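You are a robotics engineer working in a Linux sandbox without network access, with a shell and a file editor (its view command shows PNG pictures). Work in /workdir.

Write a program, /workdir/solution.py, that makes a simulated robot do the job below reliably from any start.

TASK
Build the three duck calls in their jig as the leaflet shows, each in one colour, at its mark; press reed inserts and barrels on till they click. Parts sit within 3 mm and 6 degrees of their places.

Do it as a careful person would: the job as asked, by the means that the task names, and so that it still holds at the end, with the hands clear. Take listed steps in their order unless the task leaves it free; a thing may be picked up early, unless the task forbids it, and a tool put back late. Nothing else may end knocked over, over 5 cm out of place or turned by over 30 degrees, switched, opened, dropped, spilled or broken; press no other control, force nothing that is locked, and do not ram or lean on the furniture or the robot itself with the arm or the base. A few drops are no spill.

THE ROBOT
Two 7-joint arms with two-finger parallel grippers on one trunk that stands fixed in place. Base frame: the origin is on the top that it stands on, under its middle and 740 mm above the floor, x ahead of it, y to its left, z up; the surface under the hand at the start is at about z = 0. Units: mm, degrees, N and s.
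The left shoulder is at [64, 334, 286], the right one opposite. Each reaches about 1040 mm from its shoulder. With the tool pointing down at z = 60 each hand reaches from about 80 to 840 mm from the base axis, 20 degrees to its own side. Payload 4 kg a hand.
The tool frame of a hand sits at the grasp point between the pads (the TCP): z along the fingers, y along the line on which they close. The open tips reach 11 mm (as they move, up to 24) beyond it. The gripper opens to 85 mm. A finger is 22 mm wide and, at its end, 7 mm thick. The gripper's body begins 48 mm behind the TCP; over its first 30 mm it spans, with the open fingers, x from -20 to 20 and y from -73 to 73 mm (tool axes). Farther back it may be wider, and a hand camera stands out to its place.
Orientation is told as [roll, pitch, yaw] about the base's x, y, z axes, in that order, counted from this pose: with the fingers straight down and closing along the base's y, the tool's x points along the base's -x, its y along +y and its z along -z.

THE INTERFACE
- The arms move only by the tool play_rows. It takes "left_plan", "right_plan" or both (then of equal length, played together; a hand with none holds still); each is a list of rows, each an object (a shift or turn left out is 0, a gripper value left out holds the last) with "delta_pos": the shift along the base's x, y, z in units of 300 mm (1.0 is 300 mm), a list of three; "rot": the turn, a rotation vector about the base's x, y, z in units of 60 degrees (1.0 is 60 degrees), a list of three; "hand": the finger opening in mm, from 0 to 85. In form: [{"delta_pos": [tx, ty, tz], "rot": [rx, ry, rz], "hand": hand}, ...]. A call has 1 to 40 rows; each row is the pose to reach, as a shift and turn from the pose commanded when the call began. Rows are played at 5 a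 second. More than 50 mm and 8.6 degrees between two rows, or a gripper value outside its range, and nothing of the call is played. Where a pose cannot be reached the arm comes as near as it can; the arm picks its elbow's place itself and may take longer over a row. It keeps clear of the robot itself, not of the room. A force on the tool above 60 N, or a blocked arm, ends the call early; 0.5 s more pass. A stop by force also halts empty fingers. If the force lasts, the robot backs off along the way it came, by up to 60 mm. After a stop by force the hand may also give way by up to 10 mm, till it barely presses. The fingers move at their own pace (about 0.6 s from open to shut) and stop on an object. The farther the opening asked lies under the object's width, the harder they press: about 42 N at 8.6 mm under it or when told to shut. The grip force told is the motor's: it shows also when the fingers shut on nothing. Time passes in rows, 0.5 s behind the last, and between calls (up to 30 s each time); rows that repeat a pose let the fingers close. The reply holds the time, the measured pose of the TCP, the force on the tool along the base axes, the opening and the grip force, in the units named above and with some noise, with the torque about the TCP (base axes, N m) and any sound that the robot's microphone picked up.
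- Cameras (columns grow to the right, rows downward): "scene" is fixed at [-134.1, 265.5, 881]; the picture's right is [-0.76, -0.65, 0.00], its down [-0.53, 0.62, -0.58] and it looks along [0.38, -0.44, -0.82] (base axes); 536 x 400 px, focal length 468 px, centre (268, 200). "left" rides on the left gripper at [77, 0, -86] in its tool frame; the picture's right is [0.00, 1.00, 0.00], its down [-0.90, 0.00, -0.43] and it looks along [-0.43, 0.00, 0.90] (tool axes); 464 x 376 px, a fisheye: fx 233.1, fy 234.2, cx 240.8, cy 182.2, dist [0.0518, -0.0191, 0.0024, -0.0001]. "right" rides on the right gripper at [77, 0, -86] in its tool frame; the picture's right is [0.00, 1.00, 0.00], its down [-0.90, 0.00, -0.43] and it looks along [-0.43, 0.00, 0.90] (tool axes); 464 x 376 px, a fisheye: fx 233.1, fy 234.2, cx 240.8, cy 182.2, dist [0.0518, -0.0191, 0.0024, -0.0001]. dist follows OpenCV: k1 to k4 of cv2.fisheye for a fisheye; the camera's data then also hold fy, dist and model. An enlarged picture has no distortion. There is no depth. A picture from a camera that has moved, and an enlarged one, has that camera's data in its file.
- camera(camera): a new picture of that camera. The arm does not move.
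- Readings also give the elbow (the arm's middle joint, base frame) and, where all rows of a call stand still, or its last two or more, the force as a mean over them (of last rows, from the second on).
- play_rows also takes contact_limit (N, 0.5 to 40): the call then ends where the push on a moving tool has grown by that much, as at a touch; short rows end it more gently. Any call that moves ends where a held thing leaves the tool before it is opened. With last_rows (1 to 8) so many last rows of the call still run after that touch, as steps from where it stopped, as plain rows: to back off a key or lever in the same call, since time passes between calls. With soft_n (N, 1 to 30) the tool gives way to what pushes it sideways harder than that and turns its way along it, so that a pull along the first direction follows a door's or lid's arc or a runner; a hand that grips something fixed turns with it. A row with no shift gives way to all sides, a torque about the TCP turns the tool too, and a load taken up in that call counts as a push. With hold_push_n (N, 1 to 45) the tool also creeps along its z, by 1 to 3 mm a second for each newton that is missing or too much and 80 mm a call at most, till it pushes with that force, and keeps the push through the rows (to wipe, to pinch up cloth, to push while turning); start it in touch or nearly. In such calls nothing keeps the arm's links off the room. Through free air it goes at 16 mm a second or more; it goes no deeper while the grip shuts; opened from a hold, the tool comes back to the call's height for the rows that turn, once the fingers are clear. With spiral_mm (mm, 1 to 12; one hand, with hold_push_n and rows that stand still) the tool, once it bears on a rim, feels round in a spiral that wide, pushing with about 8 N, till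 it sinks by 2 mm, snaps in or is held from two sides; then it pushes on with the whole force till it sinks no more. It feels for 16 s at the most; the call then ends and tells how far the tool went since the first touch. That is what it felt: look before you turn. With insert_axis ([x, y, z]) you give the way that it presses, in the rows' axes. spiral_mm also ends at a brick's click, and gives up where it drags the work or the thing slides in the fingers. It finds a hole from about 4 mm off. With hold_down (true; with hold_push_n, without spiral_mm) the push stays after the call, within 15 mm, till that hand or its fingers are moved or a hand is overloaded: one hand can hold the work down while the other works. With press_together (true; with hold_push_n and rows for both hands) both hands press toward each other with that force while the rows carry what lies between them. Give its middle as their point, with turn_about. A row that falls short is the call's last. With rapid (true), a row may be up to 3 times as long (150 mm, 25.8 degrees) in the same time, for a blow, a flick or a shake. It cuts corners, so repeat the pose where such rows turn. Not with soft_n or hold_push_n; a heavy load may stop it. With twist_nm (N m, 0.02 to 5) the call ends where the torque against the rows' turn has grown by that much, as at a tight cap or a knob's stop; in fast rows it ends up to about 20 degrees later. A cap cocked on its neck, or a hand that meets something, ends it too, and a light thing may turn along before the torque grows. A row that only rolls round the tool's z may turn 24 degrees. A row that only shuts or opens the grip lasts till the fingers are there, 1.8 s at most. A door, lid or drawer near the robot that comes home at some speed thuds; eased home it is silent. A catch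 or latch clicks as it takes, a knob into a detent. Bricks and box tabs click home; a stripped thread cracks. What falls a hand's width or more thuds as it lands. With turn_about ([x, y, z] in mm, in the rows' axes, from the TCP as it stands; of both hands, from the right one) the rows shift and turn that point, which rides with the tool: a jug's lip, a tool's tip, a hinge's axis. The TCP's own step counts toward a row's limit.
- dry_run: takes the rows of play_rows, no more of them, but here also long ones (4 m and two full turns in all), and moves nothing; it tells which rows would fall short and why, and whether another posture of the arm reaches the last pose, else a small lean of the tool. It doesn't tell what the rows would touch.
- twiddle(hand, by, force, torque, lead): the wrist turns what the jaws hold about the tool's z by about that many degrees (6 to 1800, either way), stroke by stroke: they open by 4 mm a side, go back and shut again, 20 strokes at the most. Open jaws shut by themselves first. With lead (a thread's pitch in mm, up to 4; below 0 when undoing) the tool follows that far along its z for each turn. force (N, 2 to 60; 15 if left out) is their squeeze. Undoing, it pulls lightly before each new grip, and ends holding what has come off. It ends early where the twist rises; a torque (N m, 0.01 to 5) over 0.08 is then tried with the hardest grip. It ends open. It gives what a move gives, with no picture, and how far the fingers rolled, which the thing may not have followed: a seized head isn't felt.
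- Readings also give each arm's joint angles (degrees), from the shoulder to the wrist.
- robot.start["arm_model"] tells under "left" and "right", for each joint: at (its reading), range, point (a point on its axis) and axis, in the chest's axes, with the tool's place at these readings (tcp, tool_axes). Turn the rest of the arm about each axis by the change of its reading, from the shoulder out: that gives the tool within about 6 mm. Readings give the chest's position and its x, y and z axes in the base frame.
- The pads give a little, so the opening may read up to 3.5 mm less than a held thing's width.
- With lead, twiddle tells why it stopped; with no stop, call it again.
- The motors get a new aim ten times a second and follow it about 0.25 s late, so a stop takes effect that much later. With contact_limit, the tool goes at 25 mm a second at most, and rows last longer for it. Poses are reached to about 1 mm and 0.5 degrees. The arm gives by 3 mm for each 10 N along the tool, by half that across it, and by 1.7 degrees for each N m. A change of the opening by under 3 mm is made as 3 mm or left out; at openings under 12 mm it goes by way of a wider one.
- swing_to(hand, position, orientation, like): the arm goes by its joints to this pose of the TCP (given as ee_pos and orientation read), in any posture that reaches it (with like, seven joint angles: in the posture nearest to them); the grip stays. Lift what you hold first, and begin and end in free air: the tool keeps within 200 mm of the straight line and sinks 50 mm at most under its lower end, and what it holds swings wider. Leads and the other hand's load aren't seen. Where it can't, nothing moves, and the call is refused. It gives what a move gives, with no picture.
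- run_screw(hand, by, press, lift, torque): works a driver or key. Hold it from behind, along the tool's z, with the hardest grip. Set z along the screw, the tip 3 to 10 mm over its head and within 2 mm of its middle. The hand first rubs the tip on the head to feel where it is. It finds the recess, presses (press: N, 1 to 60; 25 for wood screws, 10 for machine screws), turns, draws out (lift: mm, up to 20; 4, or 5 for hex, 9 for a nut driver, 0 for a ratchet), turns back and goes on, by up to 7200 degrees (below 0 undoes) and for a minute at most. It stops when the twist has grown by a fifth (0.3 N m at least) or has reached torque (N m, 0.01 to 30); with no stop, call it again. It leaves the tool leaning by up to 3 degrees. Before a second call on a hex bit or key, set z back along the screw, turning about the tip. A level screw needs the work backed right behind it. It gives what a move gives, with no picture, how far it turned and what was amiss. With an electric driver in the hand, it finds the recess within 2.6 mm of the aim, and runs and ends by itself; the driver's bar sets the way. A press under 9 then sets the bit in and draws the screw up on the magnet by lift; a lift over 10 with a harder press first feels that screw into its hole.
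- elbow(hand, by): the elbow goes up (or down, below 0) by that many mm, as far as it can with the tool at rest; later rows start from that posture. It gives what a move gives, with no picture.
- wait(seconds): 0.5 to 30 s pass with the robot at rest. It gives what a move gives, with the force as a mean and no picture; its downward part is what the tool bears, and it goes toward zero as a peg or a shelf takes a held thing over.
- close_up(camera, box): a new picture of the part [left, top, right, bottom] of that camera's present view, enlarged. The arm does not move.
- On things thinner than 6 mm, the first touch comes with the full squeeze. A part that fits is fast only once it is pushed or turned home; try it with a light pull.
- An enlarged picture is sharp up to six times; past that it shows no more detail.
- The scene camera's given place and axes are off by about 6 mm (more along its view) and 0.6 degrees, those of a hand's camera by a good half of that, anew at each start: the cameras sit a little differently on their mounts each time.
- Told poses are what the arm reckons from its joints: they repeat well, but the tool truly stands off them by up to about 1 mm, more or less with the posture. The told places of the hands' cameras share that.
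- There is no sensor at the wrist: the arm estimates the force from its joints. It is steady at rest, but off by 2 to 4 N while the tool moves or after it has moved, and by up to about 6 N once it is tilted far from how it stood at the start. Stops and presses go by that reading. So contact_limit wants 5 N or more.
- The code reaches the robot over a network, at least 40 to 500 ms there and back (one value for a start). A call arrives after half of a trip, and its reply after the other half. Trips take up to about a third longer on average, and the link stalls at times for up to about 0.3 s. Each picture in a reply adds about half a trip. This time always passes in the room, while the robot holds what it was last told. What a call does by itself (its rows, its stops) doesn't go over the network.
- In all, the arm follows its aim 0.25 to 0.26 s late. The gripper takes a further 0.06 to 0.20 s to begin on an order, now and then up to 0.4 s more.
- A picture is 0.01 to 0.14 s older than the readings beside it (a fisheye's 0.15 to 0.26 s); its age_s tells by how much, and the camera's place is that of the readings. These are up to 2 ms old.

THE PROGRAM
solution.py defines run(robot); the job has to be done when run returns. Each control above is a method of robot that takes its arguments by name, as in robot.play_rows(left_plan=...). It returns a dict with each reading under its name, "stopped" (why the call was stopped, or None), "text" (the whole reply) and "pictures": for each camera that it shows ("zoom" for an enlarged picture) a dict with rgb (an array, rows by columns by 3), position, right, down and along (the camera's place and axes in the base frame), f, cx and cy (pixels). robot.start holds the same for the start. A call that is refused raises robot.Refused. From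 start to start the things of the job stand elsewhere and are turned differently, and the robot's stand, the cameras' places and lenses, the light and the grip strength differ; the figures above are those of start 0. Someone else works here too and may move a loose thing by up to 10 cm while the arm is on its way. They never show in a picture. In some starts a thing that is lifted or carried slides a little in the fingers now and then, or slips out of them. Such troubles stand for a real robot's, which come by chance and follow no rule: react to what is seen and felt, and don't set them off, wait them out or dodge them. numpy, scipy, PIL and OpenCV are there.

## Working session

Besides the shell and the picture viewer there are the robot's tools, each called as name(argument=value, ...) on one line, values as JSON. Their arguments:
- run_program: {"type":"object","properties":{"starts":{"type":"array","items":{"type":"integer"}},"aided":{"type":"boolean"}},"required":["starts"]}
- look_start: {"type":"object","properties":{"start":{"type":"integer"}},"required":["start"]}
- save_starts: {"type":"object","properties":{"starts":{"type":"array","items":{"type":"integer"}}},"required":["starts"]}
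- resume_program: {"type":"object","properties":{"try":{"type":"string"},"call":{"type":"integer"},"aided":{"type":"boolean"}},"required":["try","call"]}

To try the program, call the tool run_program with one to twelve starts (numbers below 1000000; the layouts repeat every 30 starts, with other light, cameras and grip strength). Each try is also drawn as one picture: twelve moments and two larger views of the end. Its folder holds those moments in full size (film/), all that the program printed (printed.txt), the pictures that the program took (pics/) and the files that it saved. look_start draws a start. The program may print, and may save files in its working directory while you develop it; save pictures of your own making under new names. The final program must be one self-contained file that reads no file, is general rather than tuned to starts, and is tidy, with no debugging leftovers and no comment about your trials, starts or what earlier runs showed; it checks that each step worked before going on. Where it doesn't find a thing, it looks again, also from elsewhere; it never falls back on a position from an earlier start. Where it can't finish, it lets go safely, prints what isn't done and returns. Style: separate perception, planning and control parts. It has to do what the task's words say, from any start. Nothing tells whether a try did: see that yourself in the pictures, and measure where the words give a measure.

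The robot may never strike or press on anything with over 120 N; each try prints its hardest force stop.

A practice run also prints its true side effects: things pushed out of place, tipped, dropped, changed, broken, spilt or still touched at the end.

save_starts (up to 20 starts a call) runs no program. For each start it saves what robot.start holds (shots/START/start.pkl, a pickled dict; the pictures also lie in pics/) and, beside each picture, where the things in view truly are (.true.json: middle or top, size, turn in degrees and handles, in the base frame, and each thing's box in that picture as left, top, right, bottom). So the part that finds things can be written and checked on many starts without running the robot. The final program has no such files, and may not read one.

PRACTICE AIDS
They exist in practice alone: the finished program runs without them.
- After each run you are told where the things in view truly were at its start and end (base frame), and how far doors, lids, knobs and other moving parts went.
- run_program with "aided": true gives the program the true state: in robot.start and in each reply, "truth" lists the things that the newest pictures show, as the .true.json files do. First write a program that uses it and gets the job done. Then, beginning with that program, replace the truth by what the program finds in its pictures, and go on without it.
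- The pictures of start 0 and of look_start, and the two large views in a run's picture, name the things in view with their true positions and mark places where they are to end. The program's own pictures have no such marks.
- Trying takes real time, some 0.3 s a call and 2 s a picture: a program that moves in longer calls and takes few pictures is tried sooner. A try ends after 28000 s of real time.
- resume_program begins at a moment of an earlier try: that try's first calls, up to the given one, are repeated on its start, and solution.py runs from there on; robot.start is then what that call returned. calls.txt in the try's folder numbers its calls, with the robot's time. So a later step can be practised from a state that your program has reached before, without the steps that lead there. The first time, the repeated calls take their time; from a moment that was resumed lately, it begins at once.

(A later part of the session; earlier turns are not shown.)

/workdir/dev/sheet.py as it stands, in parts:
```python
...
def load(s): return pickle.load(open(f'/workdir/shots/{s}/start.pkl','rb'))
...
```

```bash
cd /workdir; ls -R runs/004_start0; cat runs/004_start0/calls.txt
```

```text
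runs/004_start0:
calls.txt
film
film.png
pics
printed.txt
solution.py

runs/004_start0/film:
00_0s.png
01_0s.png
02_13s.png
03_13s.png
04_13s.png
05_13s.png
06_13s.png
07_13s.png
08_13s.png
09_13s.png
10_14s.png
11_14s.png

runs/004_start0/pics:
000_left.json
000_left.png
000_right.json
000_right.png
000_scene.json
000_scene.png
004_right.json
004_right.png
005_scene.json
005_scene.png
1 3.7 s swing_to
2 12.8 s swing_to
3 13.0 s camera
4 13.4 s camera
```

View /workdir/runs/004_start0/film.png

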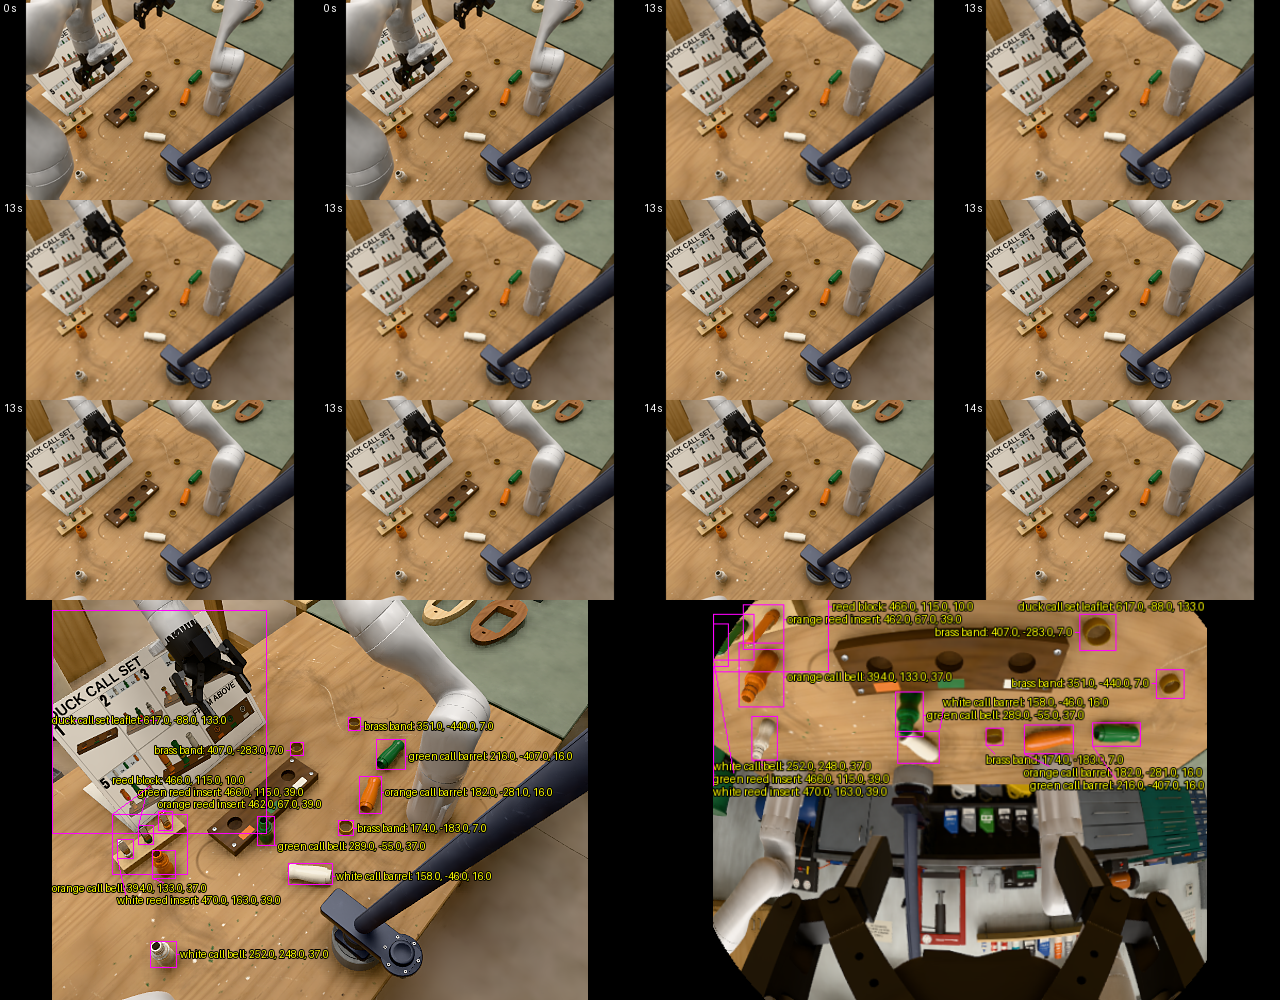

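```bash
cd /workdir; cat > solution.py <<'E'
import numpy as np, cv2
from scipy.spatial.transform import Rotation as Rot
def run(robot):
    r=robot.swing_to(hand='left',position=[350,350,300],orientation=[0,0,0])
    r=robot.swing_to(hand='right',position=[370,-88,350],orientation=[0,-50,0])
    r=robot.camera(camera='right')
    print(r['text'])
    r=robot.close_up(camera='right',box=[100,40,380,250])
    print(r['text'],{k:(v if k!='rgb' else v.shape) for k,v in r['pictures']['zoom'].items()})
    for b in [[130,60,240,150],[240,60,350,150],[130,140,240,230],[240,140,350,230]]:
        r=robot.close_up(camera='right',box=b)
E
```

```text
(no output)
```

run_program(starts=[0])

```text
start 0: the program ran to its end; ended at 10 s after 8 calls; force stops 0; side effects: none; picture: runs/005_start0/film.png
truly, at the start (base frame, mm): orange call bell middle [394.0, 133.0, 37.0], turned -175.0 degrees; brass band middle [351.0, -440.0, 7.0], turned 71.0 degrees; green call bell middle [289.0, -55.0, 37.0], turned -111.0 degrees; brass band middle [407.0, -283.0, 7.0], turned 12.0 degrees; white call bell middle [252.0, 248.0, 37.0], turned 63.0 degrees; brass band middle [174.0, -183.0, 7.0], turned -117.0 degrees; orange reed insert middle [462.0, 67.0, 39.0], turned -95.0 degrees; orange call barrel middle [182.0, -281.0, 16.0], turned -69.0 degrees; green reed insert middle [466.0, 115.0, 39.0], turned -95.0 degrees; green call barrel middle [216.0, -407.0, 16.0], turned -87.0 degrees; white reed insert middle [470.0, 163.0, 39.0], turned -95.0 degrees; white call barrel middle [158.0, -46.0, 16.0], turned 30.0 degrees; reed block middle [466.0, 115.0, 10.0], turned -95.0 degrees; duck call set leaflet middle [617.0, -88.0, 133.0], turned -88.0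 degrees
truly, at the end (base frame, mm): orange call bell middle [394.0, 133.0, 37.0], turned -175.0 degrees; brass band middle [351.0, -440.0, 7.0], turned 71.0 degrees; green call bell middle [289.0, -55.0, 37.0], turned -111.0 degrees; brass band middle [407.0, -283.0, 7.0], turned 12.0 degrees; white call bell middle [252.0, 248.0, 37.0], turned 63.0 degrees; brass band middle [174.0, -183.0, 7.0], turned -117.0 degrees; orange reed insert middle [462.0, 67.0, 39.0], turned -95.0 degrees; orange call barrel middle [182.0, -281.0, 16.0], turned -69.0 degrees; green reed insert middle [466.0, 115.0, 39.0], turned -95.0 degrees; green call barrel middle [216.0, -407.0, 16.0], turned -87.0 degrees; white reed insert middle [470.0, 163.0, 39.0], turned -95.0 degrees; white call barrel middle [158.0, -46.0, 16.0], turned 30.0 degrees; duck call set leaflet middle [617.0, -88.0, 133.0], turned -88.0 degrees; reed block middle [466.0, 115.0, 10.0], turned -95.0 degrees
taken
1.29 times; it has an f, cx and cy of its own {'position': array([254.1, -88.4, 346.4]), 'right': array([-1.5e-03,  1.0e+00, -4.0e-04]), 'down': array([2.518e-01, 8.000e-04, 9.677e-01]), 'along': array([ 0.9677,  0.0014, -0.2518]), 'f': 301.0, 'cx': 233.5, 'cy': 299.1, 'age_s': 0.175, 'rgb': (464, 464, 3)}
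```

```bash
cd /workdir; ls runs/005_start0/pics; python3 - <<'E'
import cv2,glob,numpy as np
fs=sorted(f for f in glob.glob('runs/005_start0/pics/*.png') if '000_' not in f)
ims=[cv2.resize(cv2.imread(f),(464,464)) for f in fs]
cv2.imwrite('view/a.png',np.vstack([np.hstack(ims[:3]),np.hstack(ims[3:6])]))
E
```

```text
000_left.json
000_left.png
000_right.json
000_right.png
000_scene.json
000_scene.png
004_right.json
004_right.png
005_zoom.json
005_zoom.png
006_zoom.json
006_zoom.png
007_zoom.json
007_zoom.png
008_zoom.json
008_zoom.png
009_zoom.json
009_zoom.png
```

View /workdir/view/a.png

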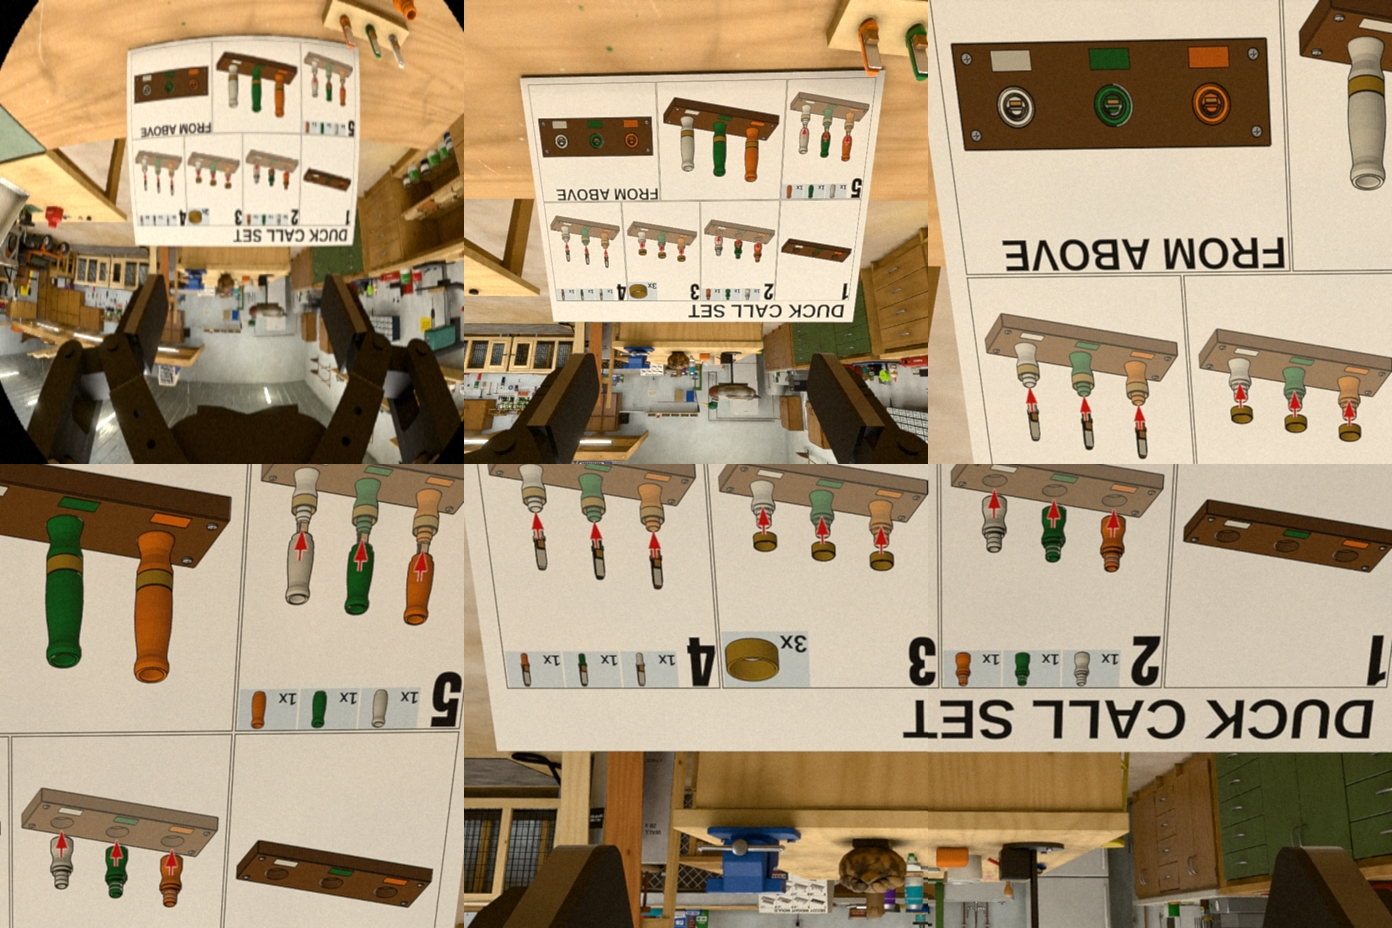

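```bash
cd /workdir; cat > solution.py <<'E'
import numpy as np, cv2
from scipy.spatial.transform import Rotation as Rot
def run(robot):
    r=robot.swing_to(hand='left',position=[350,350,300],orientation=[0,0,0])
    r=robot.swing_to(hand='right',position=[370,-88,350],orientation=[0,-50,0])
    for b in [[132,52,212,92],[150,58,190,90],[130,118,185,173],[300,38,358,96],[210,36,300,100],[130,165,180,190]]:
        r=robot.close_up(camera='right',box=b)
        print(r['text'],r['pictures']['zoom']['rgb'].shape)
E
cat > dev/mont.py <<'E'
import cv2,glob,numpy as np,sys
d=sys.argv[1]; ncol=int(sys.argv[2]); rot=int(sys.argv[3]) if len(sys.argv)>3 else 0
fs=sorted(f for f in glob.glob(d+'/pics/*.png') if '000_' not in f)
if len(sys.argv)>4: fs=[fs[int(i)] for i in sys.argv[4].split(',')]
ims=[]
for f in fs:
    im=cv2.imread(f)
    if rot: im=im[::-1,::-1].copy()
    o=np.zeros((464,464,3),np.uint8); h,w=im.shape[:2]; s=min(1,464/max(h,w)); im=cv2.resize(im,None,fx=s,fy=s); o[:im.shape[0],:im.shape[1]]=im[:464,:464]
    cv2.putText(o,f.split('/')[-1][:-4],(4,14),0,.5,(255,0,255),1)
    ims.append(o)
while len(ims)%ncol: ims.append(np.zeros_like(ims[0]))
cv2.imwrite('/workdir/view/a.png',np.vstack([np.hstack(ims[i:i+ncol]) for i in range(0,len(ims),ncol)]))
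E
```

```text
(no output)
```

run_program(starts=[0])

```text
start 0: the program ran to its end; ended at 10 s after 8 calls; force stops 0; side effects: none; picture: runs/006_start0/film.png
truly, at the start (base frame, mm): orange call bell middle [394.0, 133.0, 37.0], turned -175.0 degrees; brass band middle [351.0, -440.0, 7.0], turned 71.0 degrees; green call bell middle [289.0, -55.0, 37.0], turned -111.0 degrees; brass band middle [407.0, -283.0, 7.0], turned 12.0 degrees; white call bell middle [252.0, 248.0, 37.0], turned 63.0 degrees; brass band middle [174.0, -183.0, 7.0], turned -117.0 degrees; orange reed insert middle [462.0, 67.0, 39.0], turned -95.0 degrees; orange call barrel middle [182.0, -281.0, 16.0], turned -69.0 degrees; green reed insert middle [466.0, 115.0, 39.0], turned -95.0 degrees; green call barrel middle [216.0, -407.0, 16.0], turned -87.0 degrees; white reed insert middle [470.0, 163.0, 39.0], turned -95.0 degrees; white call barrel middle [158.0, -46.0, 16.0], turned 30.0 degrees; reed block middle [466.0, 115.0, 10.0], turned -95.0 degrees; duck call set leaflet middle [617.0, -88.0, 133.0], turned -88.0 degrees
truly, at the end (base frame, mm): orange call bell middle [394.0, 133.0, 37.0], turned -175.0 degrees; brass band middle [351.0, -440.0, 7.0], turned 71.0 degrees; green call bell middle [289.0, -55.0, 37.0], turned -111.0 degrees; brass band middle [407.0, -283.0, 7.0], turned 12.0 degrees; white call bell middle [252.0, 248.0, 37.0], turned 63.0 degrees; brass band middle [174.0, -183.0, 7.0], turned -117.0 degrees; orange reed insert middle [462.0, 67.0, 39.0], turned -95.0 degrees; orange call barrel middle [182.0, -281.0, 16.0], turned -69.0 degrees; green reed insert middle [466.0, 115.0, 39.0], turned -95.0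 degrees; green call barrel middle [216.0, -407.0, 16.0], turned -87.0 degrees; white reed insert middle [470.0, 163.0, 39.0], turned -95.0 degrees; white call barrel middle [158.0, -46.0, 16.0], turned 30.0 degrees; duck call set leaflet middle [617.0, -88.0, 133.0], turned -88.0 degrees; reed block middle [466.0, 115.0, 10.0], turned -95.0 degrees
4.69 times; it has an f, cx and cy of its own (464, 464, 3)
7.43 times; it has an f, cx and cy of its own (464, 464, 3)
7.18 times; it has an f, cx and cy of its own (464, 464, 3)
5.39 times; it has an f, cx and cy of its own (464, 464, 3)
4.49 times; it has an f, cx and cy of its own (464, 464, 3)
7.43 times; it has an f, cx and cy of its own (464, 464, 3)
```

```bash
cd /workdir; python3 dev/mont.py runs/006_start0 3 1
```

```text
(no output)
```

View /workdir/view/a.png

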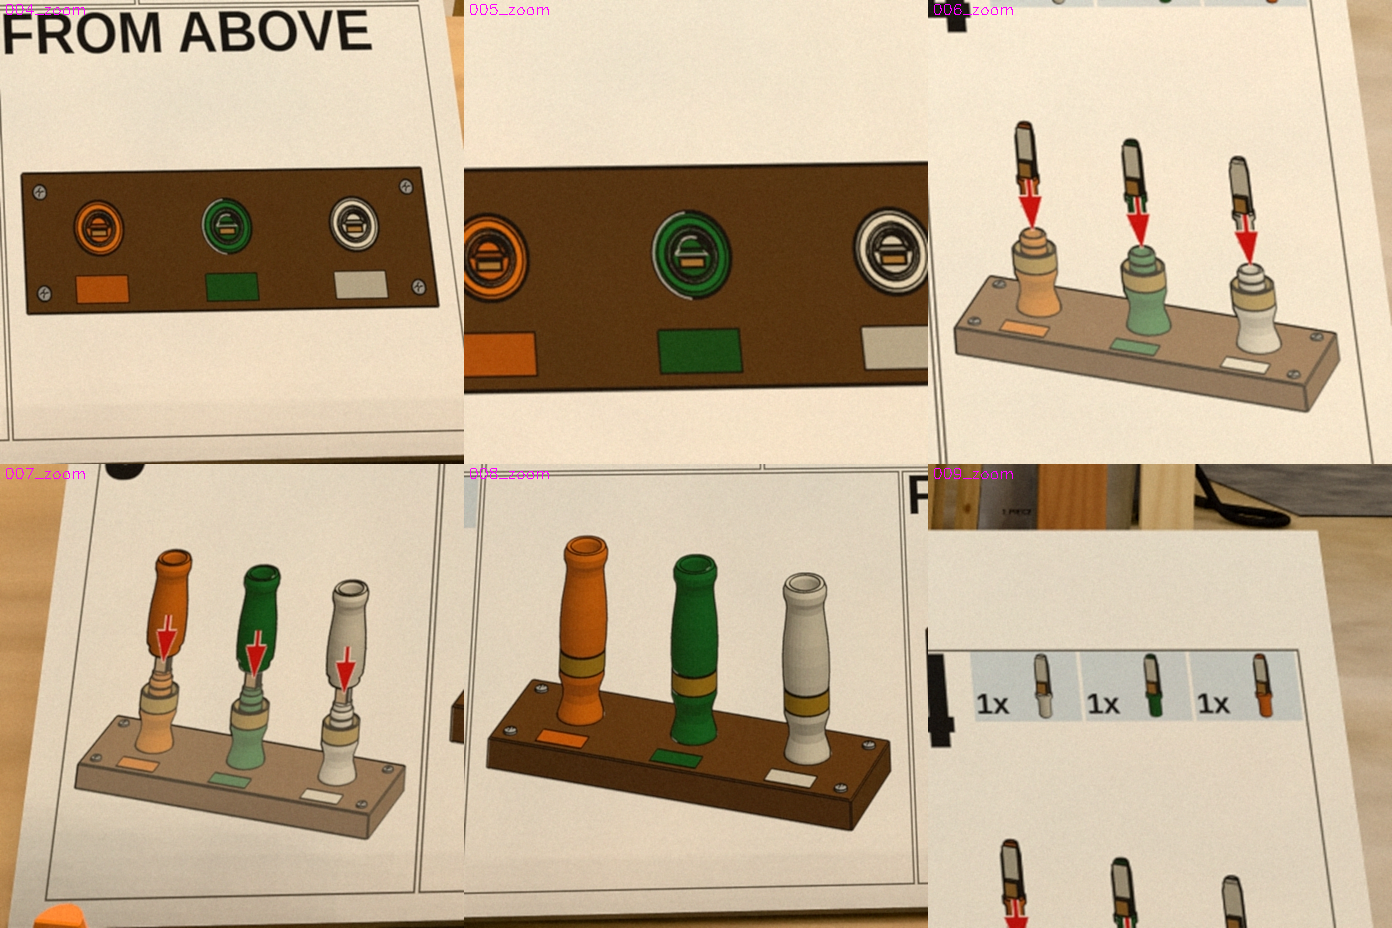

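```bash
cd /workdir; cat > dev/base.py <<'E'
import numpy as np, cv2
from scipy.spatial.transform import Rotation as Rot
R0=np.diag([-1.,1,-1])
def rpy2R(o): return Rot.from_euler('xyz',o,degrees=True).as_matrix()@R0
def R2rpy(R): return Rot.from_matrix(R@R0.T).as_euler('xyz',degrees=True)
CAM_P=np.array([77.,0,-86]); CAM_A=np.array([-.43,0,.903])
def project(pic,P):
    P=np.atleast_2d(P)-pic['position']
    x,y,z=P@pic['right'],P@pic['down'],P@pic['along']
    if 'dist' in pic:
        r=np.hypot(x,y)+1e-9; t=np.arctan2(r,z); k=pic['dist']
        td=t*(1+k[0]*t**2+k[1]*t**4+k[2]*t**6+k[3]*t**8)
        return np.c_[pic['cx']+pic['f']*td*x/r,pic['cy']+pic['fy']*td*y/r]
    return np.c_[pic['cx']+pic['f']*x/z,pic['cy']+pic['f']*y/z]
def zoom(robot,hand,pic,P,size):
    uv=project(pic,P)[0]; d=np.linalg.norm(np.array(P)-pic['position']); h=size/2/d*pic['f']
    return robot.close_up(camera=hand,box=[int(uv[0]-h),int(uv[1]-h),int(uv[0]+h),int(uv[1]+h)])['pictures']['zoom']
def lookfrom(robot,hand,cam,pitch,yaw):
    R=rpy2R([0,pitch,yaw]); p=np.array(cam)-R@CAM_P
    r=robot.swing_to(hand=hand,position=[float(v) for v in p],orientation=[0,pitch,yaw])
    robot.wait(seconds=0.5)
    return robot.camera(camera=hand)['pictures'][hand]
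E
cat dev/base.py > solution.py; cat >> solution.py <<'E'
def run(robot):
    r=robot.swing_to(hand='left',position=[350,450,300],orientation=[0,0,0])
    pic=lookfrom(robot,'right',[400,-70,120],-42,90)
    zoom(robot,'right',pic,[394,133,37],90)
    zoom(robot,'right',pic,[462,67,39],80)
    pic=lookfrom(robot,'right',[290,90,140],-35,0)
    zoom(robot,'right',pic,[462,67,39],80)
    zoom(robot,'right',pic,[466,115,39],80)
    pic=lookfrom(robot,'right',[430,115,240],15,0)
    zoom(robot,'right',pic,[394,133,60],50)
    zoom(robot,'right',pic,[466,115,60],50)
    pic=lookfrom(robot,'right',[300,-300,150],-15,0)
    zoom(robot,'right',pic,[407,-283,7],50)
    pic=lookfrom(robot,'right',[340,-120,220],15,0)
    zoom(robot,'right',pic,[360,-140,20],130)
    pic=lookfrom(robot,'left',[220,-300,220],25,-90)
    zoom(robot,'left',pic,[182,-281,16],100)
E
```

```text
(no output)
```

run_program(starts=[0])

```text
start 0: the program crashed; ended at 42 s after 25 calls; force stops 0; side effects: none; picture: runs/007_start0/film.png
truly, at the start (base frame, mm): orange call bell middle [394.0, 133.0, 37.0], turned -175.0 degrees; brass band middle [351.0, -440.0, 7.0], turned 71.0 degrees; green call bell middle [289.0, -55.0, 37.0], turned -111.0 degrees; brass band middle [407.0, -283.0, 7.0], turned 12.0 degrees; white call bell middle [252.0, 248.0, 37.0], turned 63.0 degrees; brass band middle [174.0, -183.0, 7.0], turned -117.0 degrees; orange reed insert middle [462.0, 67.0, 39.0], turned -95.0 degrees; orange call barrel middle [182.0, -281.0, 16.0], turned -69.0 degrees; green reed insert middle [466.0, 115.0, 39.0], turned -95.0 degrees; green call barrel middle [216.0, -407.0, 16.0], turned -87.0 degrees; white reed insert middle [470.0, 163.0, 39.0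], turned -95.0 degrees; white call barrel middle [158.0, -46.0, 16.0], turned 30.0 degrees; reed block middle [466.0, 115.0, 10.0], turned -95.0 degrees; duck call set leaflet middle [617.0, -88.0, 133.0], turned -88.0 degrees
truly, at the end (base frame, mm): orange call bell middle [394.0, 133.0, 37.0], turned -175.0 degrees; brass band middle [351.0, -440.0, 7.0], turned 71.0 degrees; green call bell middle [289.0, -55.0, 37.0], turned -111.0 degrees; brass band middle [407.0, -283.0, 7.0], turned 12.0 degrees; white call bell middle [252.0, 248.0, 37.0], turned 63.0 degrees; brass band middle [174.0, -183.0, 7.0], turned -117.0 degrees; orange reed insert middle [462.0, 67.0, 39.0], turned -95.0 degrees; orange call barrel middle [182.0, -281.0, 16.0], turned -69.0 degrees; green reed insert middle [466.0, 115.0, 39.0], turned -95.0 degrees; green call barrel middle [216.0, -407.0, 16.0], turned -87.0 degrees; white reed insert middle [470.0, 163.0, 39.0], turned -95.0 degrees; white call barrel middle [158.0, -46.0, 16.0], turned 30.0 degrees; duck call set leaflet middle [629.0, -94.0, 133.0], turned -90.0 degrees; reed block middle [466.0, 115.0, 10.0], turned -95.0 degrees
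Traceback (most recent call last):
  File "solution.py", line 38, in run
    pic=lookfrom(robot,'left',[220,-300,220],25,-90)
  File "solution.py", line 20, in lookfrom
    r=robot.swing_to(hand=hand,position=[float(v) for v in p],orientation=[0,pitch,yaw])
Refused: it found no way there; nothing moved
```

```bash
cd /workdir; ls runs/007_start0/pics | grep png | tr '\n' ' '; python3 dev/mont.py runs/007_start0 3 1 1,2,4,5,7,8,10,12,11
```

```text
000_left.png 000_right.png 000_scene.png 005_right.png 006_zoom.png 007_zoom.png 011_right.png 012_zoom.png 013_zoom.png 017_right.png 018_zoom.png 019_zoom.png 023_right.png 024_zoom.png 028_right.png 029_zoom.png 
```

View /workdir/view/a.png

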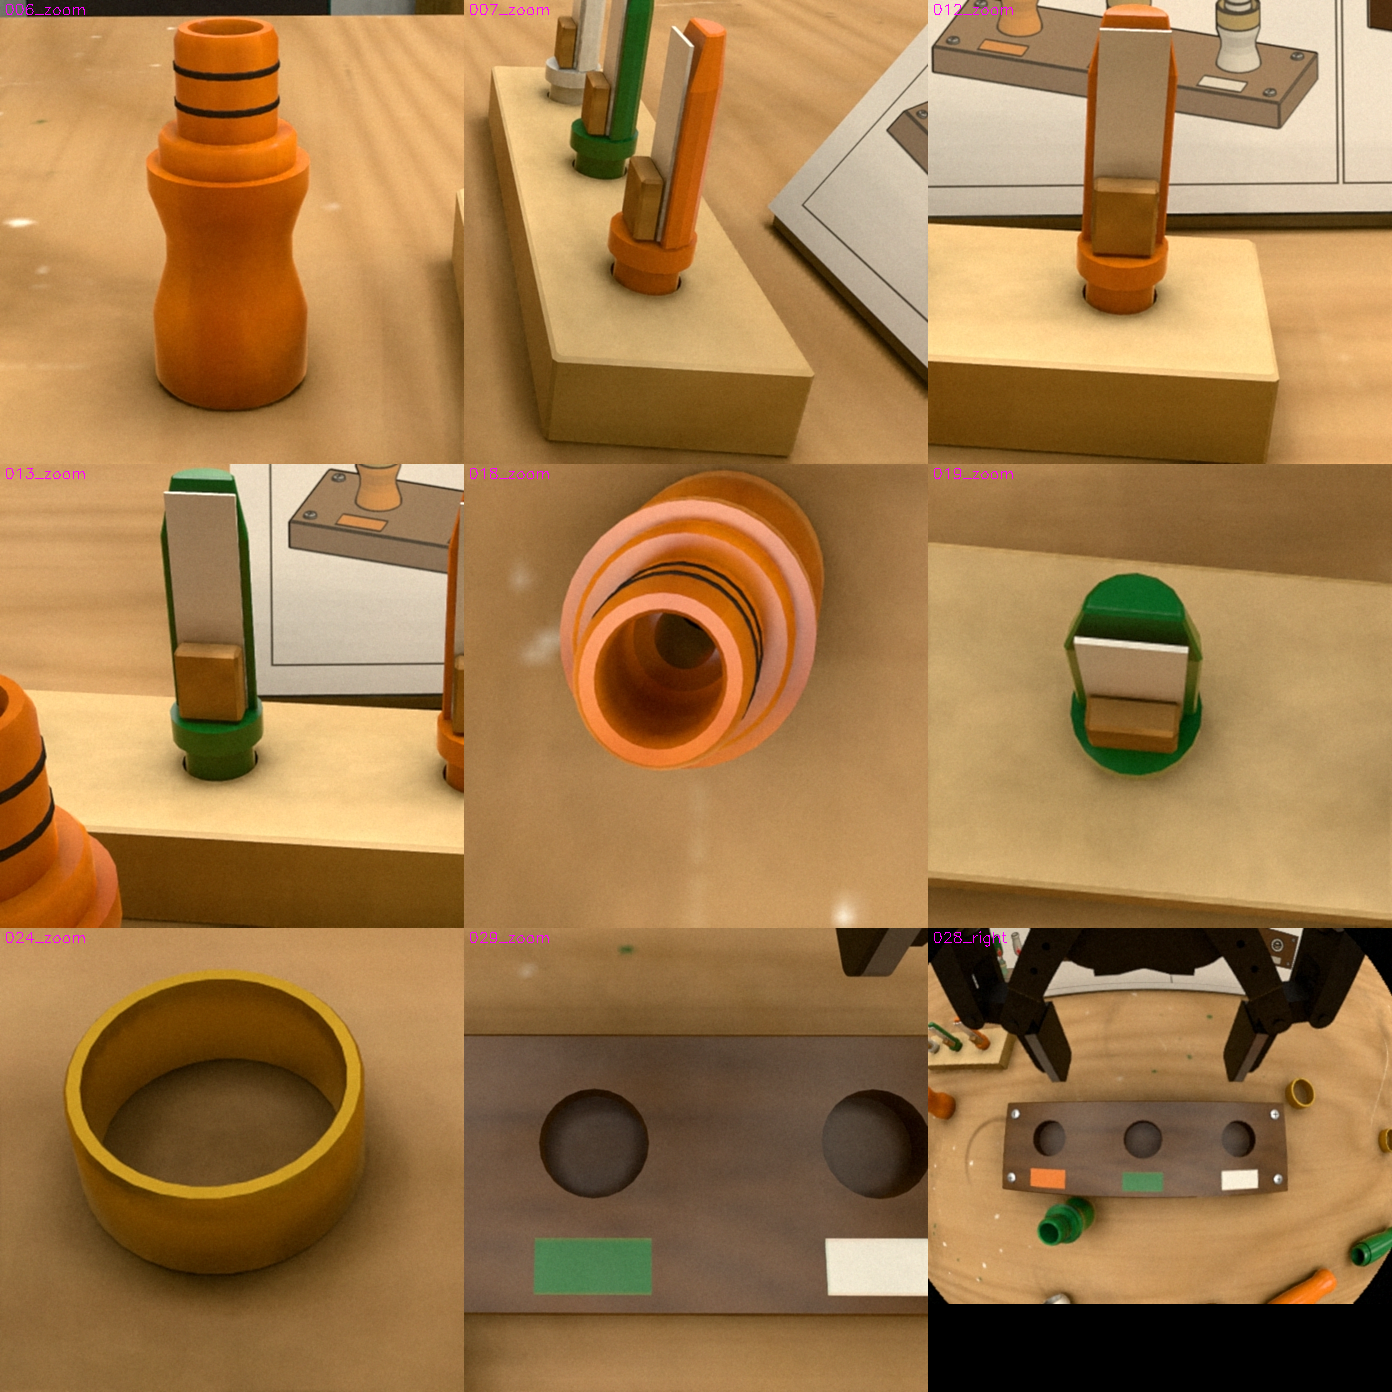

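```bash
cd /workdir; cat >> dev/base.py <<'E'
import pickle
class Arm:
    def __init__(s,robot,hand,st): s.robot=robot; s.hand=hand; s.st=st
    @property
    def p(s): return np.array(s.st['r'][s.hand+'_ee_pos'])
    @property
    def R(s): return rpy2R(s.st['r'][s.hand+'_orientation'])
    def rows(s,way,step=40,ang=7.5,grip=None,hold=0):
        p0,R0_=s.p,s.R; p,R=p0,R0_; out=[]
        for q,Q in way:
            q=np.array(q,float); rv=Rot.from_matrix(Q@R.T).as_rotvec()
            n=max(1,int(np.ceil(max(np.linalg.norm(q-p)/step,np.degrees(np.linalg.norm(rv))/ang))))
            for i in range(1,n+1):
                t=i/n; Ri=Rot.from_rotvec(rv*t).as_matrix()@R
                row={'delta_pos':((p+(q-p)*t-p0)/300).tolist(),'rot':(Rot.from_matrix(Ri@R0_.T).as_rotvec(degrees=True)/60).tolist()}
                if grip is not None: row['hand']=grip
                out.append(row)
            p,R=q,Q
        return out+[out[-1]]*hold
    def go(s,q,Q=None,step=40,ang=7.5,grip=None,hold=0,**kw):
        Q=s.R if Q is None else Q
        r=s.robot.play_rows(**{s.hand+'_plan':s.rows([(q,Q)],step,ang,grip,hold)},**kw); s.st['r']=r
        return r
    def camat(s,cam,pitch,yaw,roll=0):
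        R=rpy2R([roll,pitch,yaw]); r=s.go(np.array(cam)-R@CAM_P,R,hold=2)
        print(s.hand,r['stopped'],s.p,r[s.hand+'_orientation'],r[s.hand+'_joint angles'],list(r.get('pictures',{})))
        return s.pic()
    def pic(s):
        r=s.robot.camera(camera=s.hand); p=r['pictures'][s.hand]; return p
    def zoom(s,pic,P,size,tag=''):
        z=zoom(s.robot,s.hand,pic,P,size); z['hand']=s.hand; z['tcp']=s.p; z['R']=s.R; z['tag']=tag; z['P']=P; z['q']=s.st['r'][s.hand+'_joint angles']
        s.st.setdefault('z',[]).append(z); pickle.dump(s.st['z'],open('zooms.pkl','wb')); return z
E
cat dev/base.py > solution.py; cat >> solution.py <<'E'
def run(robot):
    st={'r':robot.start}; L=Arm(robot,'left',st); Rr=Arm(robot,'right',st)
    r=L.go([330,400,330]); print(r.keys(), r['text'])
    J=[358,-62,22]
    A=Rr
    for cam,pitch,yaw in [([260,-60,330],0,0),([330,-60,260],15,0),([350,-200,260],0,90),([350,100,280],0,-90),([200,-150,200],-15,30)]:
        if yaw==-90: A.camat([260,-60,330],0,0)
        pic=A.camat(cam,pitch,yaw); A.zoom(pic,J,300,'jig')
    pic=A.camat([180,-281,220],20,0)
    A.zoom(pic,[182,-281,16],110,'barrel')
    A.zoom(pic,[216,-407,16],110,'barrel')
    pic=A.camat([240,-460,200],0,90)
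    A.zoom(pic,[182,-281,16],110,'barrel')
    A.zoom(pic,[216,-407,16],110,'barrel')
    pic=A.camat([260,-160,200],0,-90)
    A.zoom(pic,[182,-281,16],110,'barrel')
    A.zoom(pic,[216,-407,16],110,'barrel')
    pic=A.camat([290,-390,130],-10,-170)
    A.zoom(pic,[216,-407,16],110,'barrel')
    r=robot.dry_run(right_plan=[{'delta_pos':[2,0,0]},{'delta_pos':[0,0,0],'rot':[0,0,-2]}]); print(r)
E
```

```text
(no output)
```

run_program(starts=[0])

```text
start 0: the program ran to its end; ended at 43 s after 34 calls; force stops 0; side effects: none; picture: runs/008_start0/film.png
truly, at the start (base frame, mm): orange call bell middle [394.0, 133.0, 37.0], turned -175.0 degrees; brass band middle [351.0, -440.0, 7.0], turned 71.0 degrees; green call bell middle [289.0, -55.0, 37.0], turned -111.0 degrees; brass band middle [407.0, -283.0, 7.0], turned 12.0 degrees; white call bell middle [252.0, 248.0, 37.0], turned 63.0 degrees; brass band middle [174.0, -183.0, 7.0], turned -117.0 degrees; orange reed insert middle [462.0, 67.0, 39.0], turned -95.0 degrees; orange call barrel middle [182.0, -281.0, 16.0], turned -69.0 degrees; green reed insert middle [466.0, 115.0, 39.0], turned -95.0 degrees; green call barrel middle [216.0, -407.0, 16.0], turned -87.0 degrees; white reed insert middle [470.0, 163.0, 39.0], turned -95.0 degrees; white call barrel middle [158.0, -46.0, 16.0], turned 30.0 degrees; reed block middle [466.0, 115.0, 10.0], turned -95.0 degrees; duck call set leaflet middle [617.0, -88.0, 133.0], turned -88.0 degrees
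truly, at the end (base frame, mm): orange call bell middle [394.0, 133.0, 37.0], turned -175.0 degrees; brass band middle [351.0, -440.0, 7.0], turned 71.0 degrees; green call bell middle [289.0, -55.0, 37.0], turned -111.0 degrees; brass band middle [407.0, -283.0, 7.0], turned 12.0 degrees; white call bell middle [252.0, 248.0, 37.0], turned 63.0 degrees; brass band middle [174.0, -183.0, 7.0], turned -117.0 degrees; orange reed insert middle [462.0, 67.0, 39.0], turned -95.0 degrees; orange call barrel middle [182.0, -281.0, 16.0], turned -69.0 degrees; green reed insert middle [466.0, 115.0, 39.0], turned -95.0 degrees; green call barrel middle [216.0, -407.0, 16.0], turned -87.0 degrees; white reed insert middle [470.0, 163.0, 39.0], turned -95.0 degrees; white call barrel middle [158.0, -46.0, 16.0], turned 30.0 degrees; duck call set leaflet middle [617.0, -88.0, 133.0], turned -88.0 degrees; reed block middle [466.0, 115.0, 10.0], turned -95.0 degrees
e', 'left_ft_torque', 'left_grip_width', 'left_grasp_force', 'left_joint angles', 'left_elbow', 'right_ee_pos', 'right_orientation', 'right_wrist_force', 'right_ft_torque', 'right_grip_width', 'right_grasp_force', 'right_joint angles', 'right_elbow', "left joints allow a turn about the tool's z of", 'chest position', 'chest axes', 'pictures']) clock: 3.8
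left_ee_pos: [330.0, 400.3, 330.5]
left_orientation: [-0.3, 0.0, 0.0]
left_wrist_force: [-0.9, 0.1, 0.1]
left_ft_torque: [-0.05, -0.26, -0.1]
left_grip_width: 85.3
left_grasp_force: 0.1
left_joint angles: [65.4, -16.2, 63.9, 107.3, 14.4, 80.2, 175.0]
left_elbow: [22.0, 434.9, 692.1]
right_ee_pos: [367.5, -277.9, 342.1]
right_orientation: [0.3, -0.1, -0.1]
right_wrist_force: [-0.1, 0.2, 0.1]
right_ft_torque: [-0.05, -0.03, 0.01]
right_grip_width: 85.3
right_grasp_force: 0.0
right_joint angles: [115.1, -30.2, 71.3, 101.3, 28.3, 89.0, 133.1]
right_elbow: [156.1, -513.1, 652.9]
left joints allow a turn about the tool's z of: [60.0, -360.0]
chest position: [-0.1, 0.0, 285.9]
chest axes: [[1.0, 0.0, 0.0], [0.0, 1.0, 0.0], [0.0, 0.0, 1.0]]
right None [336.4 -59.9 244.1] [0.1, 0.1, -0.1] [171.0, -29.4, 105.7, 103.6, 29.9, 70.4, 106.0] []
right None [382.6 -60.7 156.6] [-0.1, 14.8, 0.0] [175.2, -49.3, 114.4, 94.3, 33.1, 74.1, 112.6] []
right None [ 350.  -122.7  174.4] [-0.1, 0.1, 90.1] [161.4, -56.8, 82.1, 116.0, 56.8, 82.3, 172.7] []
right None [337.2 -59.7 244.1] [0.1, 0.0, -0.1] [169.7, -33.4, 99.9, 103.5, 34.5, 73.2, 100.8] []
right None [342.5 -29.6 225.7] [0.1, 0.6, -33.7] [175.3, -46.6, 91.8, 101.1, 47.0, 80.6, 54.2] []
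right None [ 283.1 -101.6  137.1] [0.1, -15.6, 30.0] [169.4, -52.3, 80.0, 139.4, 73.7, 70.2, 78.5] []
right None [ 223.4 -281.6  112.5] [0.3, 20.3, 0.2] [135.7, -68.2, 80.4, 136.5, 47.5, 80.2, 91.3] []
right None [ 234.1 -344.7  113.1] [3.9, 7.2, 56.7] [130.0, -74.4, 63.2, 144.9, 51.5, 94.3, 136.9] []
right None [ 260.1 -237.3  113.8] [0.2, 0.1, -90.1] [140.5, -31.2, 97.1, 143.8, 48.8, 43.2, 8.0] []
right None [ 249.5 -267.4  104.8] [-1.3, -1.9, -104.6] [175.4, -11.1, 159.8, 145.0, 10.6, 27.0, 50.4] []
{'stopped': None, 'text': 'right hand would fall short: row 1, 2 (row 1: joint 1 at its end (1 is at the shoulder); short by 89.0 mm and 0.0 degrees; another posture of the arm reaches the last pose)', 'right hand would fall short': 'row 1, 2 (row 1: joint 1 at its end (1 is at the shoulder); short by 89.0 mm and 0.0 degrees; another posture of the arm reaches the last pose)', 'pictures': {}}
```

```bash
cd /workdir; cat > dev/truth.py <<'E'
import json,pickle,numpy as np
def things(s):
    T={}
    for c in ['scene','left','right']:
        for t in json.load(open(f'/workdir/shots/{s}/pics/000_{c}.true.json'))['things']:
            T[(t['name'],tuple(t['centre']))]=t
    return list(T.values())
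def start(s): return pickle.load(open(f'/workdir/shots/{s}/start.pkl','rb'))
E
cat > dev/maps.py <<'E'
import sys; sys.path.insert(0,'/workdir/dev')
from truth import *; from base import *
tiles=[]
sc=0.23
def px(x,y): return (int((620-y)*sc),int((800-x)*sc))
for s in range(30):
    d=start(s); H,W=int(950*sc),int(1240*sc)
    yy,xx=np.meshgrid(620-np.arange(W)/sc,800-np.arange(H)/sc)
    P=np.c_[xx.ravel(),yy.ravel(),np.full(xx.size,22)]
    im=np.zeros((H,W,3),np.uint8); best=np.full((H,W),-1.)
    for c in ['left','right']:
        p=d['pictures'][c]; uv=project(p,P).reshape(H,W,2).astype(np.float32)
        w=cv2.remap(p['rgb'][:,:,::-1].copy(),uv[...,0],uv[...,1],cv2.INTER_LINEAR)
        q=1000-np.hypot(uv[...,0]-240,uv[...,1]-100); q[(uv[...,1]<0)|(uv[...,1]>225)|(uv[...,0]<20)|(uv[...,0]>450)]=-2
        im[q>best]=w[q>best]; best=np.maximum(best,q)
    for t in things(s):
        x,y,_=t['centre']; n=t['name']
        col=(0,140,255) if 'orange' in n else (0,200,0) if 'green' in n else (255,255,255) if 'white' in n else (0,255,255) if 'brass' in n else (255,0,255)
        if 'leaflet' in n or 'block' in n:
            a=np.radians(t['yaw']); u=np.array([np.cos(a),np.sin(a)]); v=np.array([-u[1],u[0]])
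            pts=[px(*(np.array([x,y])+i*u*t['size'][0]/2+j*v*t['size'][1]/2)) for i,j in [(1,1),(1,-1),(-1,-1),(-1,1)]]
            cv2.polylines(im,[np.array(pts)],True,col,1)
        elif 'barrel' in n: cv2.rectangle(im,np.array(px(x,y))-5,np.array(px(x,y))+5,col,1)
        elif 'reed' not in n: cv2.circle(im,px(x,y),5 if 'bell' in n else 3,col,1)
    for x,y in [(60,330),(60,-330),(0,0)]: cv2.circle(im,px(x,y),int(48*sc),(255,128,0),1)
    cv2.putText(im,str(s),(3,14),0,.5,(255,255,0),1)
    tiles.append(im)
cv2.imwrite('/workdir/view/a.png',np.vstack([np.hstack(tiles[i:i+5]) for i in range(0,30,5)]))
E
python3 dev/maps.py; python3 - <<'E'
import sys; sys.path.insert(0,'/workdir/dev')
from truth import *
out=[]
for s in range(30):
    T=things(s); lf=[t for t in T if 'leaflet' in t['name']][0]
    a=np.radians(lf['yaw']); u=np.array([np.cos(a),np.sin(a)]); v=np.array([-u[1],u[0]])
    for t in T:
        if t is lf or 'block' in t['name']: continue
        c=np.array(t['centre'][:2]); q=c-lf['centre'][:2]
        dl=np.hypot(max(0,abs(q@u)-210),max(0,abs(q@v)-96.5))
        db=min(np.hypot(c[0]-60,abs(c[1])-330),999); dp=np.hypot(*c)
        dn=min((np.hypot(*(c-o['centre'][:2])),o['name']) for o in T if o is not t and o is not lf and not('reed' in o['name'] and 'reed' in t['name']))
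        out.append((s,t['name'],c,dl,db,dp,dn))
for k,n in [(3,'leaflet'),(4,'base'),(5,'pole'),(6,'neigh')]:
    print(n); 
    for o in sorted(out,key=lambda o:o[k])[:9]: print('  ',o[0],o[1],o[2],o[k] if k==6 else round(o[k]))
E
```

```text
leaflet
   8 green call bell [522. -19.] 40
   17 orange call barrel [517.  20.] 46
   0 green reed insert [466. 115.] 47
   11 white call barrel [521. -88.] 48
   25 brass band [466. -77.] 49
   21 orange reed insert [494. 239.] 50
   21 green reed insert [492. 287.] 52
   15 orange call barrel [ 488. -203.] 53
   0 orange reed insert [462.  67.] 53
base
   10 white call bell [ 75. 423.] 94
   8 orange call bell [148. 285.] 99
   15 white call bell [ 93. 236.] 100
   24 brass band [  -7. -254.] 101
   20 brass band [ 163. -343.] 104
   2 brass band [ 103. -235.] 104
   18 brass band [ 162. -352.] 104
   9 brass band [ 163. -358.] 107
   13 brass band [  60. -223.] 107
pole
   5 green call bell [74. 72.] 103
   24 green call bell [   9. -104.] 104
   28 green call bell [94. 66.] 115
   19 white call bell [110. -45.] 119
   26 brass band [ 66. -99.] 119
   25 orange call barrel [105. -61.] 121
   7 white call barrel [122. -47.] 131
   4 orange call barrel [137.  26.] 139
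   25 orange call bell [142.  10.] 142
neigh
   2 white call bell [489.  94.] (np.float64(55.08175741568164), 'green call barrel')
   2 green call barrel [492.  39.] (np.float64(55.08175741568164), 'white call bell')
   28 brass band [ 173. -149.] (np.float64(60.440052945046304), 'brass band')
   28 brass band [190. -91.] (np.float64(60.440052945046304), 'brass band')
   20 green reed insert [386.  79.] (np.float64(66.27216610312357), 'green call bell')
   20 green call bell [452.  85.] (np.float64(66.27216610312357), 'green reed insert')
   4 white call bell [480.  33.] (np.float64(69.6419413859206), 'brass band')
   4 brass band [499. -34.] (np.float64(69.6419413859206), 'white call bell')
   21 white call bell [335. 275.] (np.float64(70.83784299369935), 'green call bell')
```

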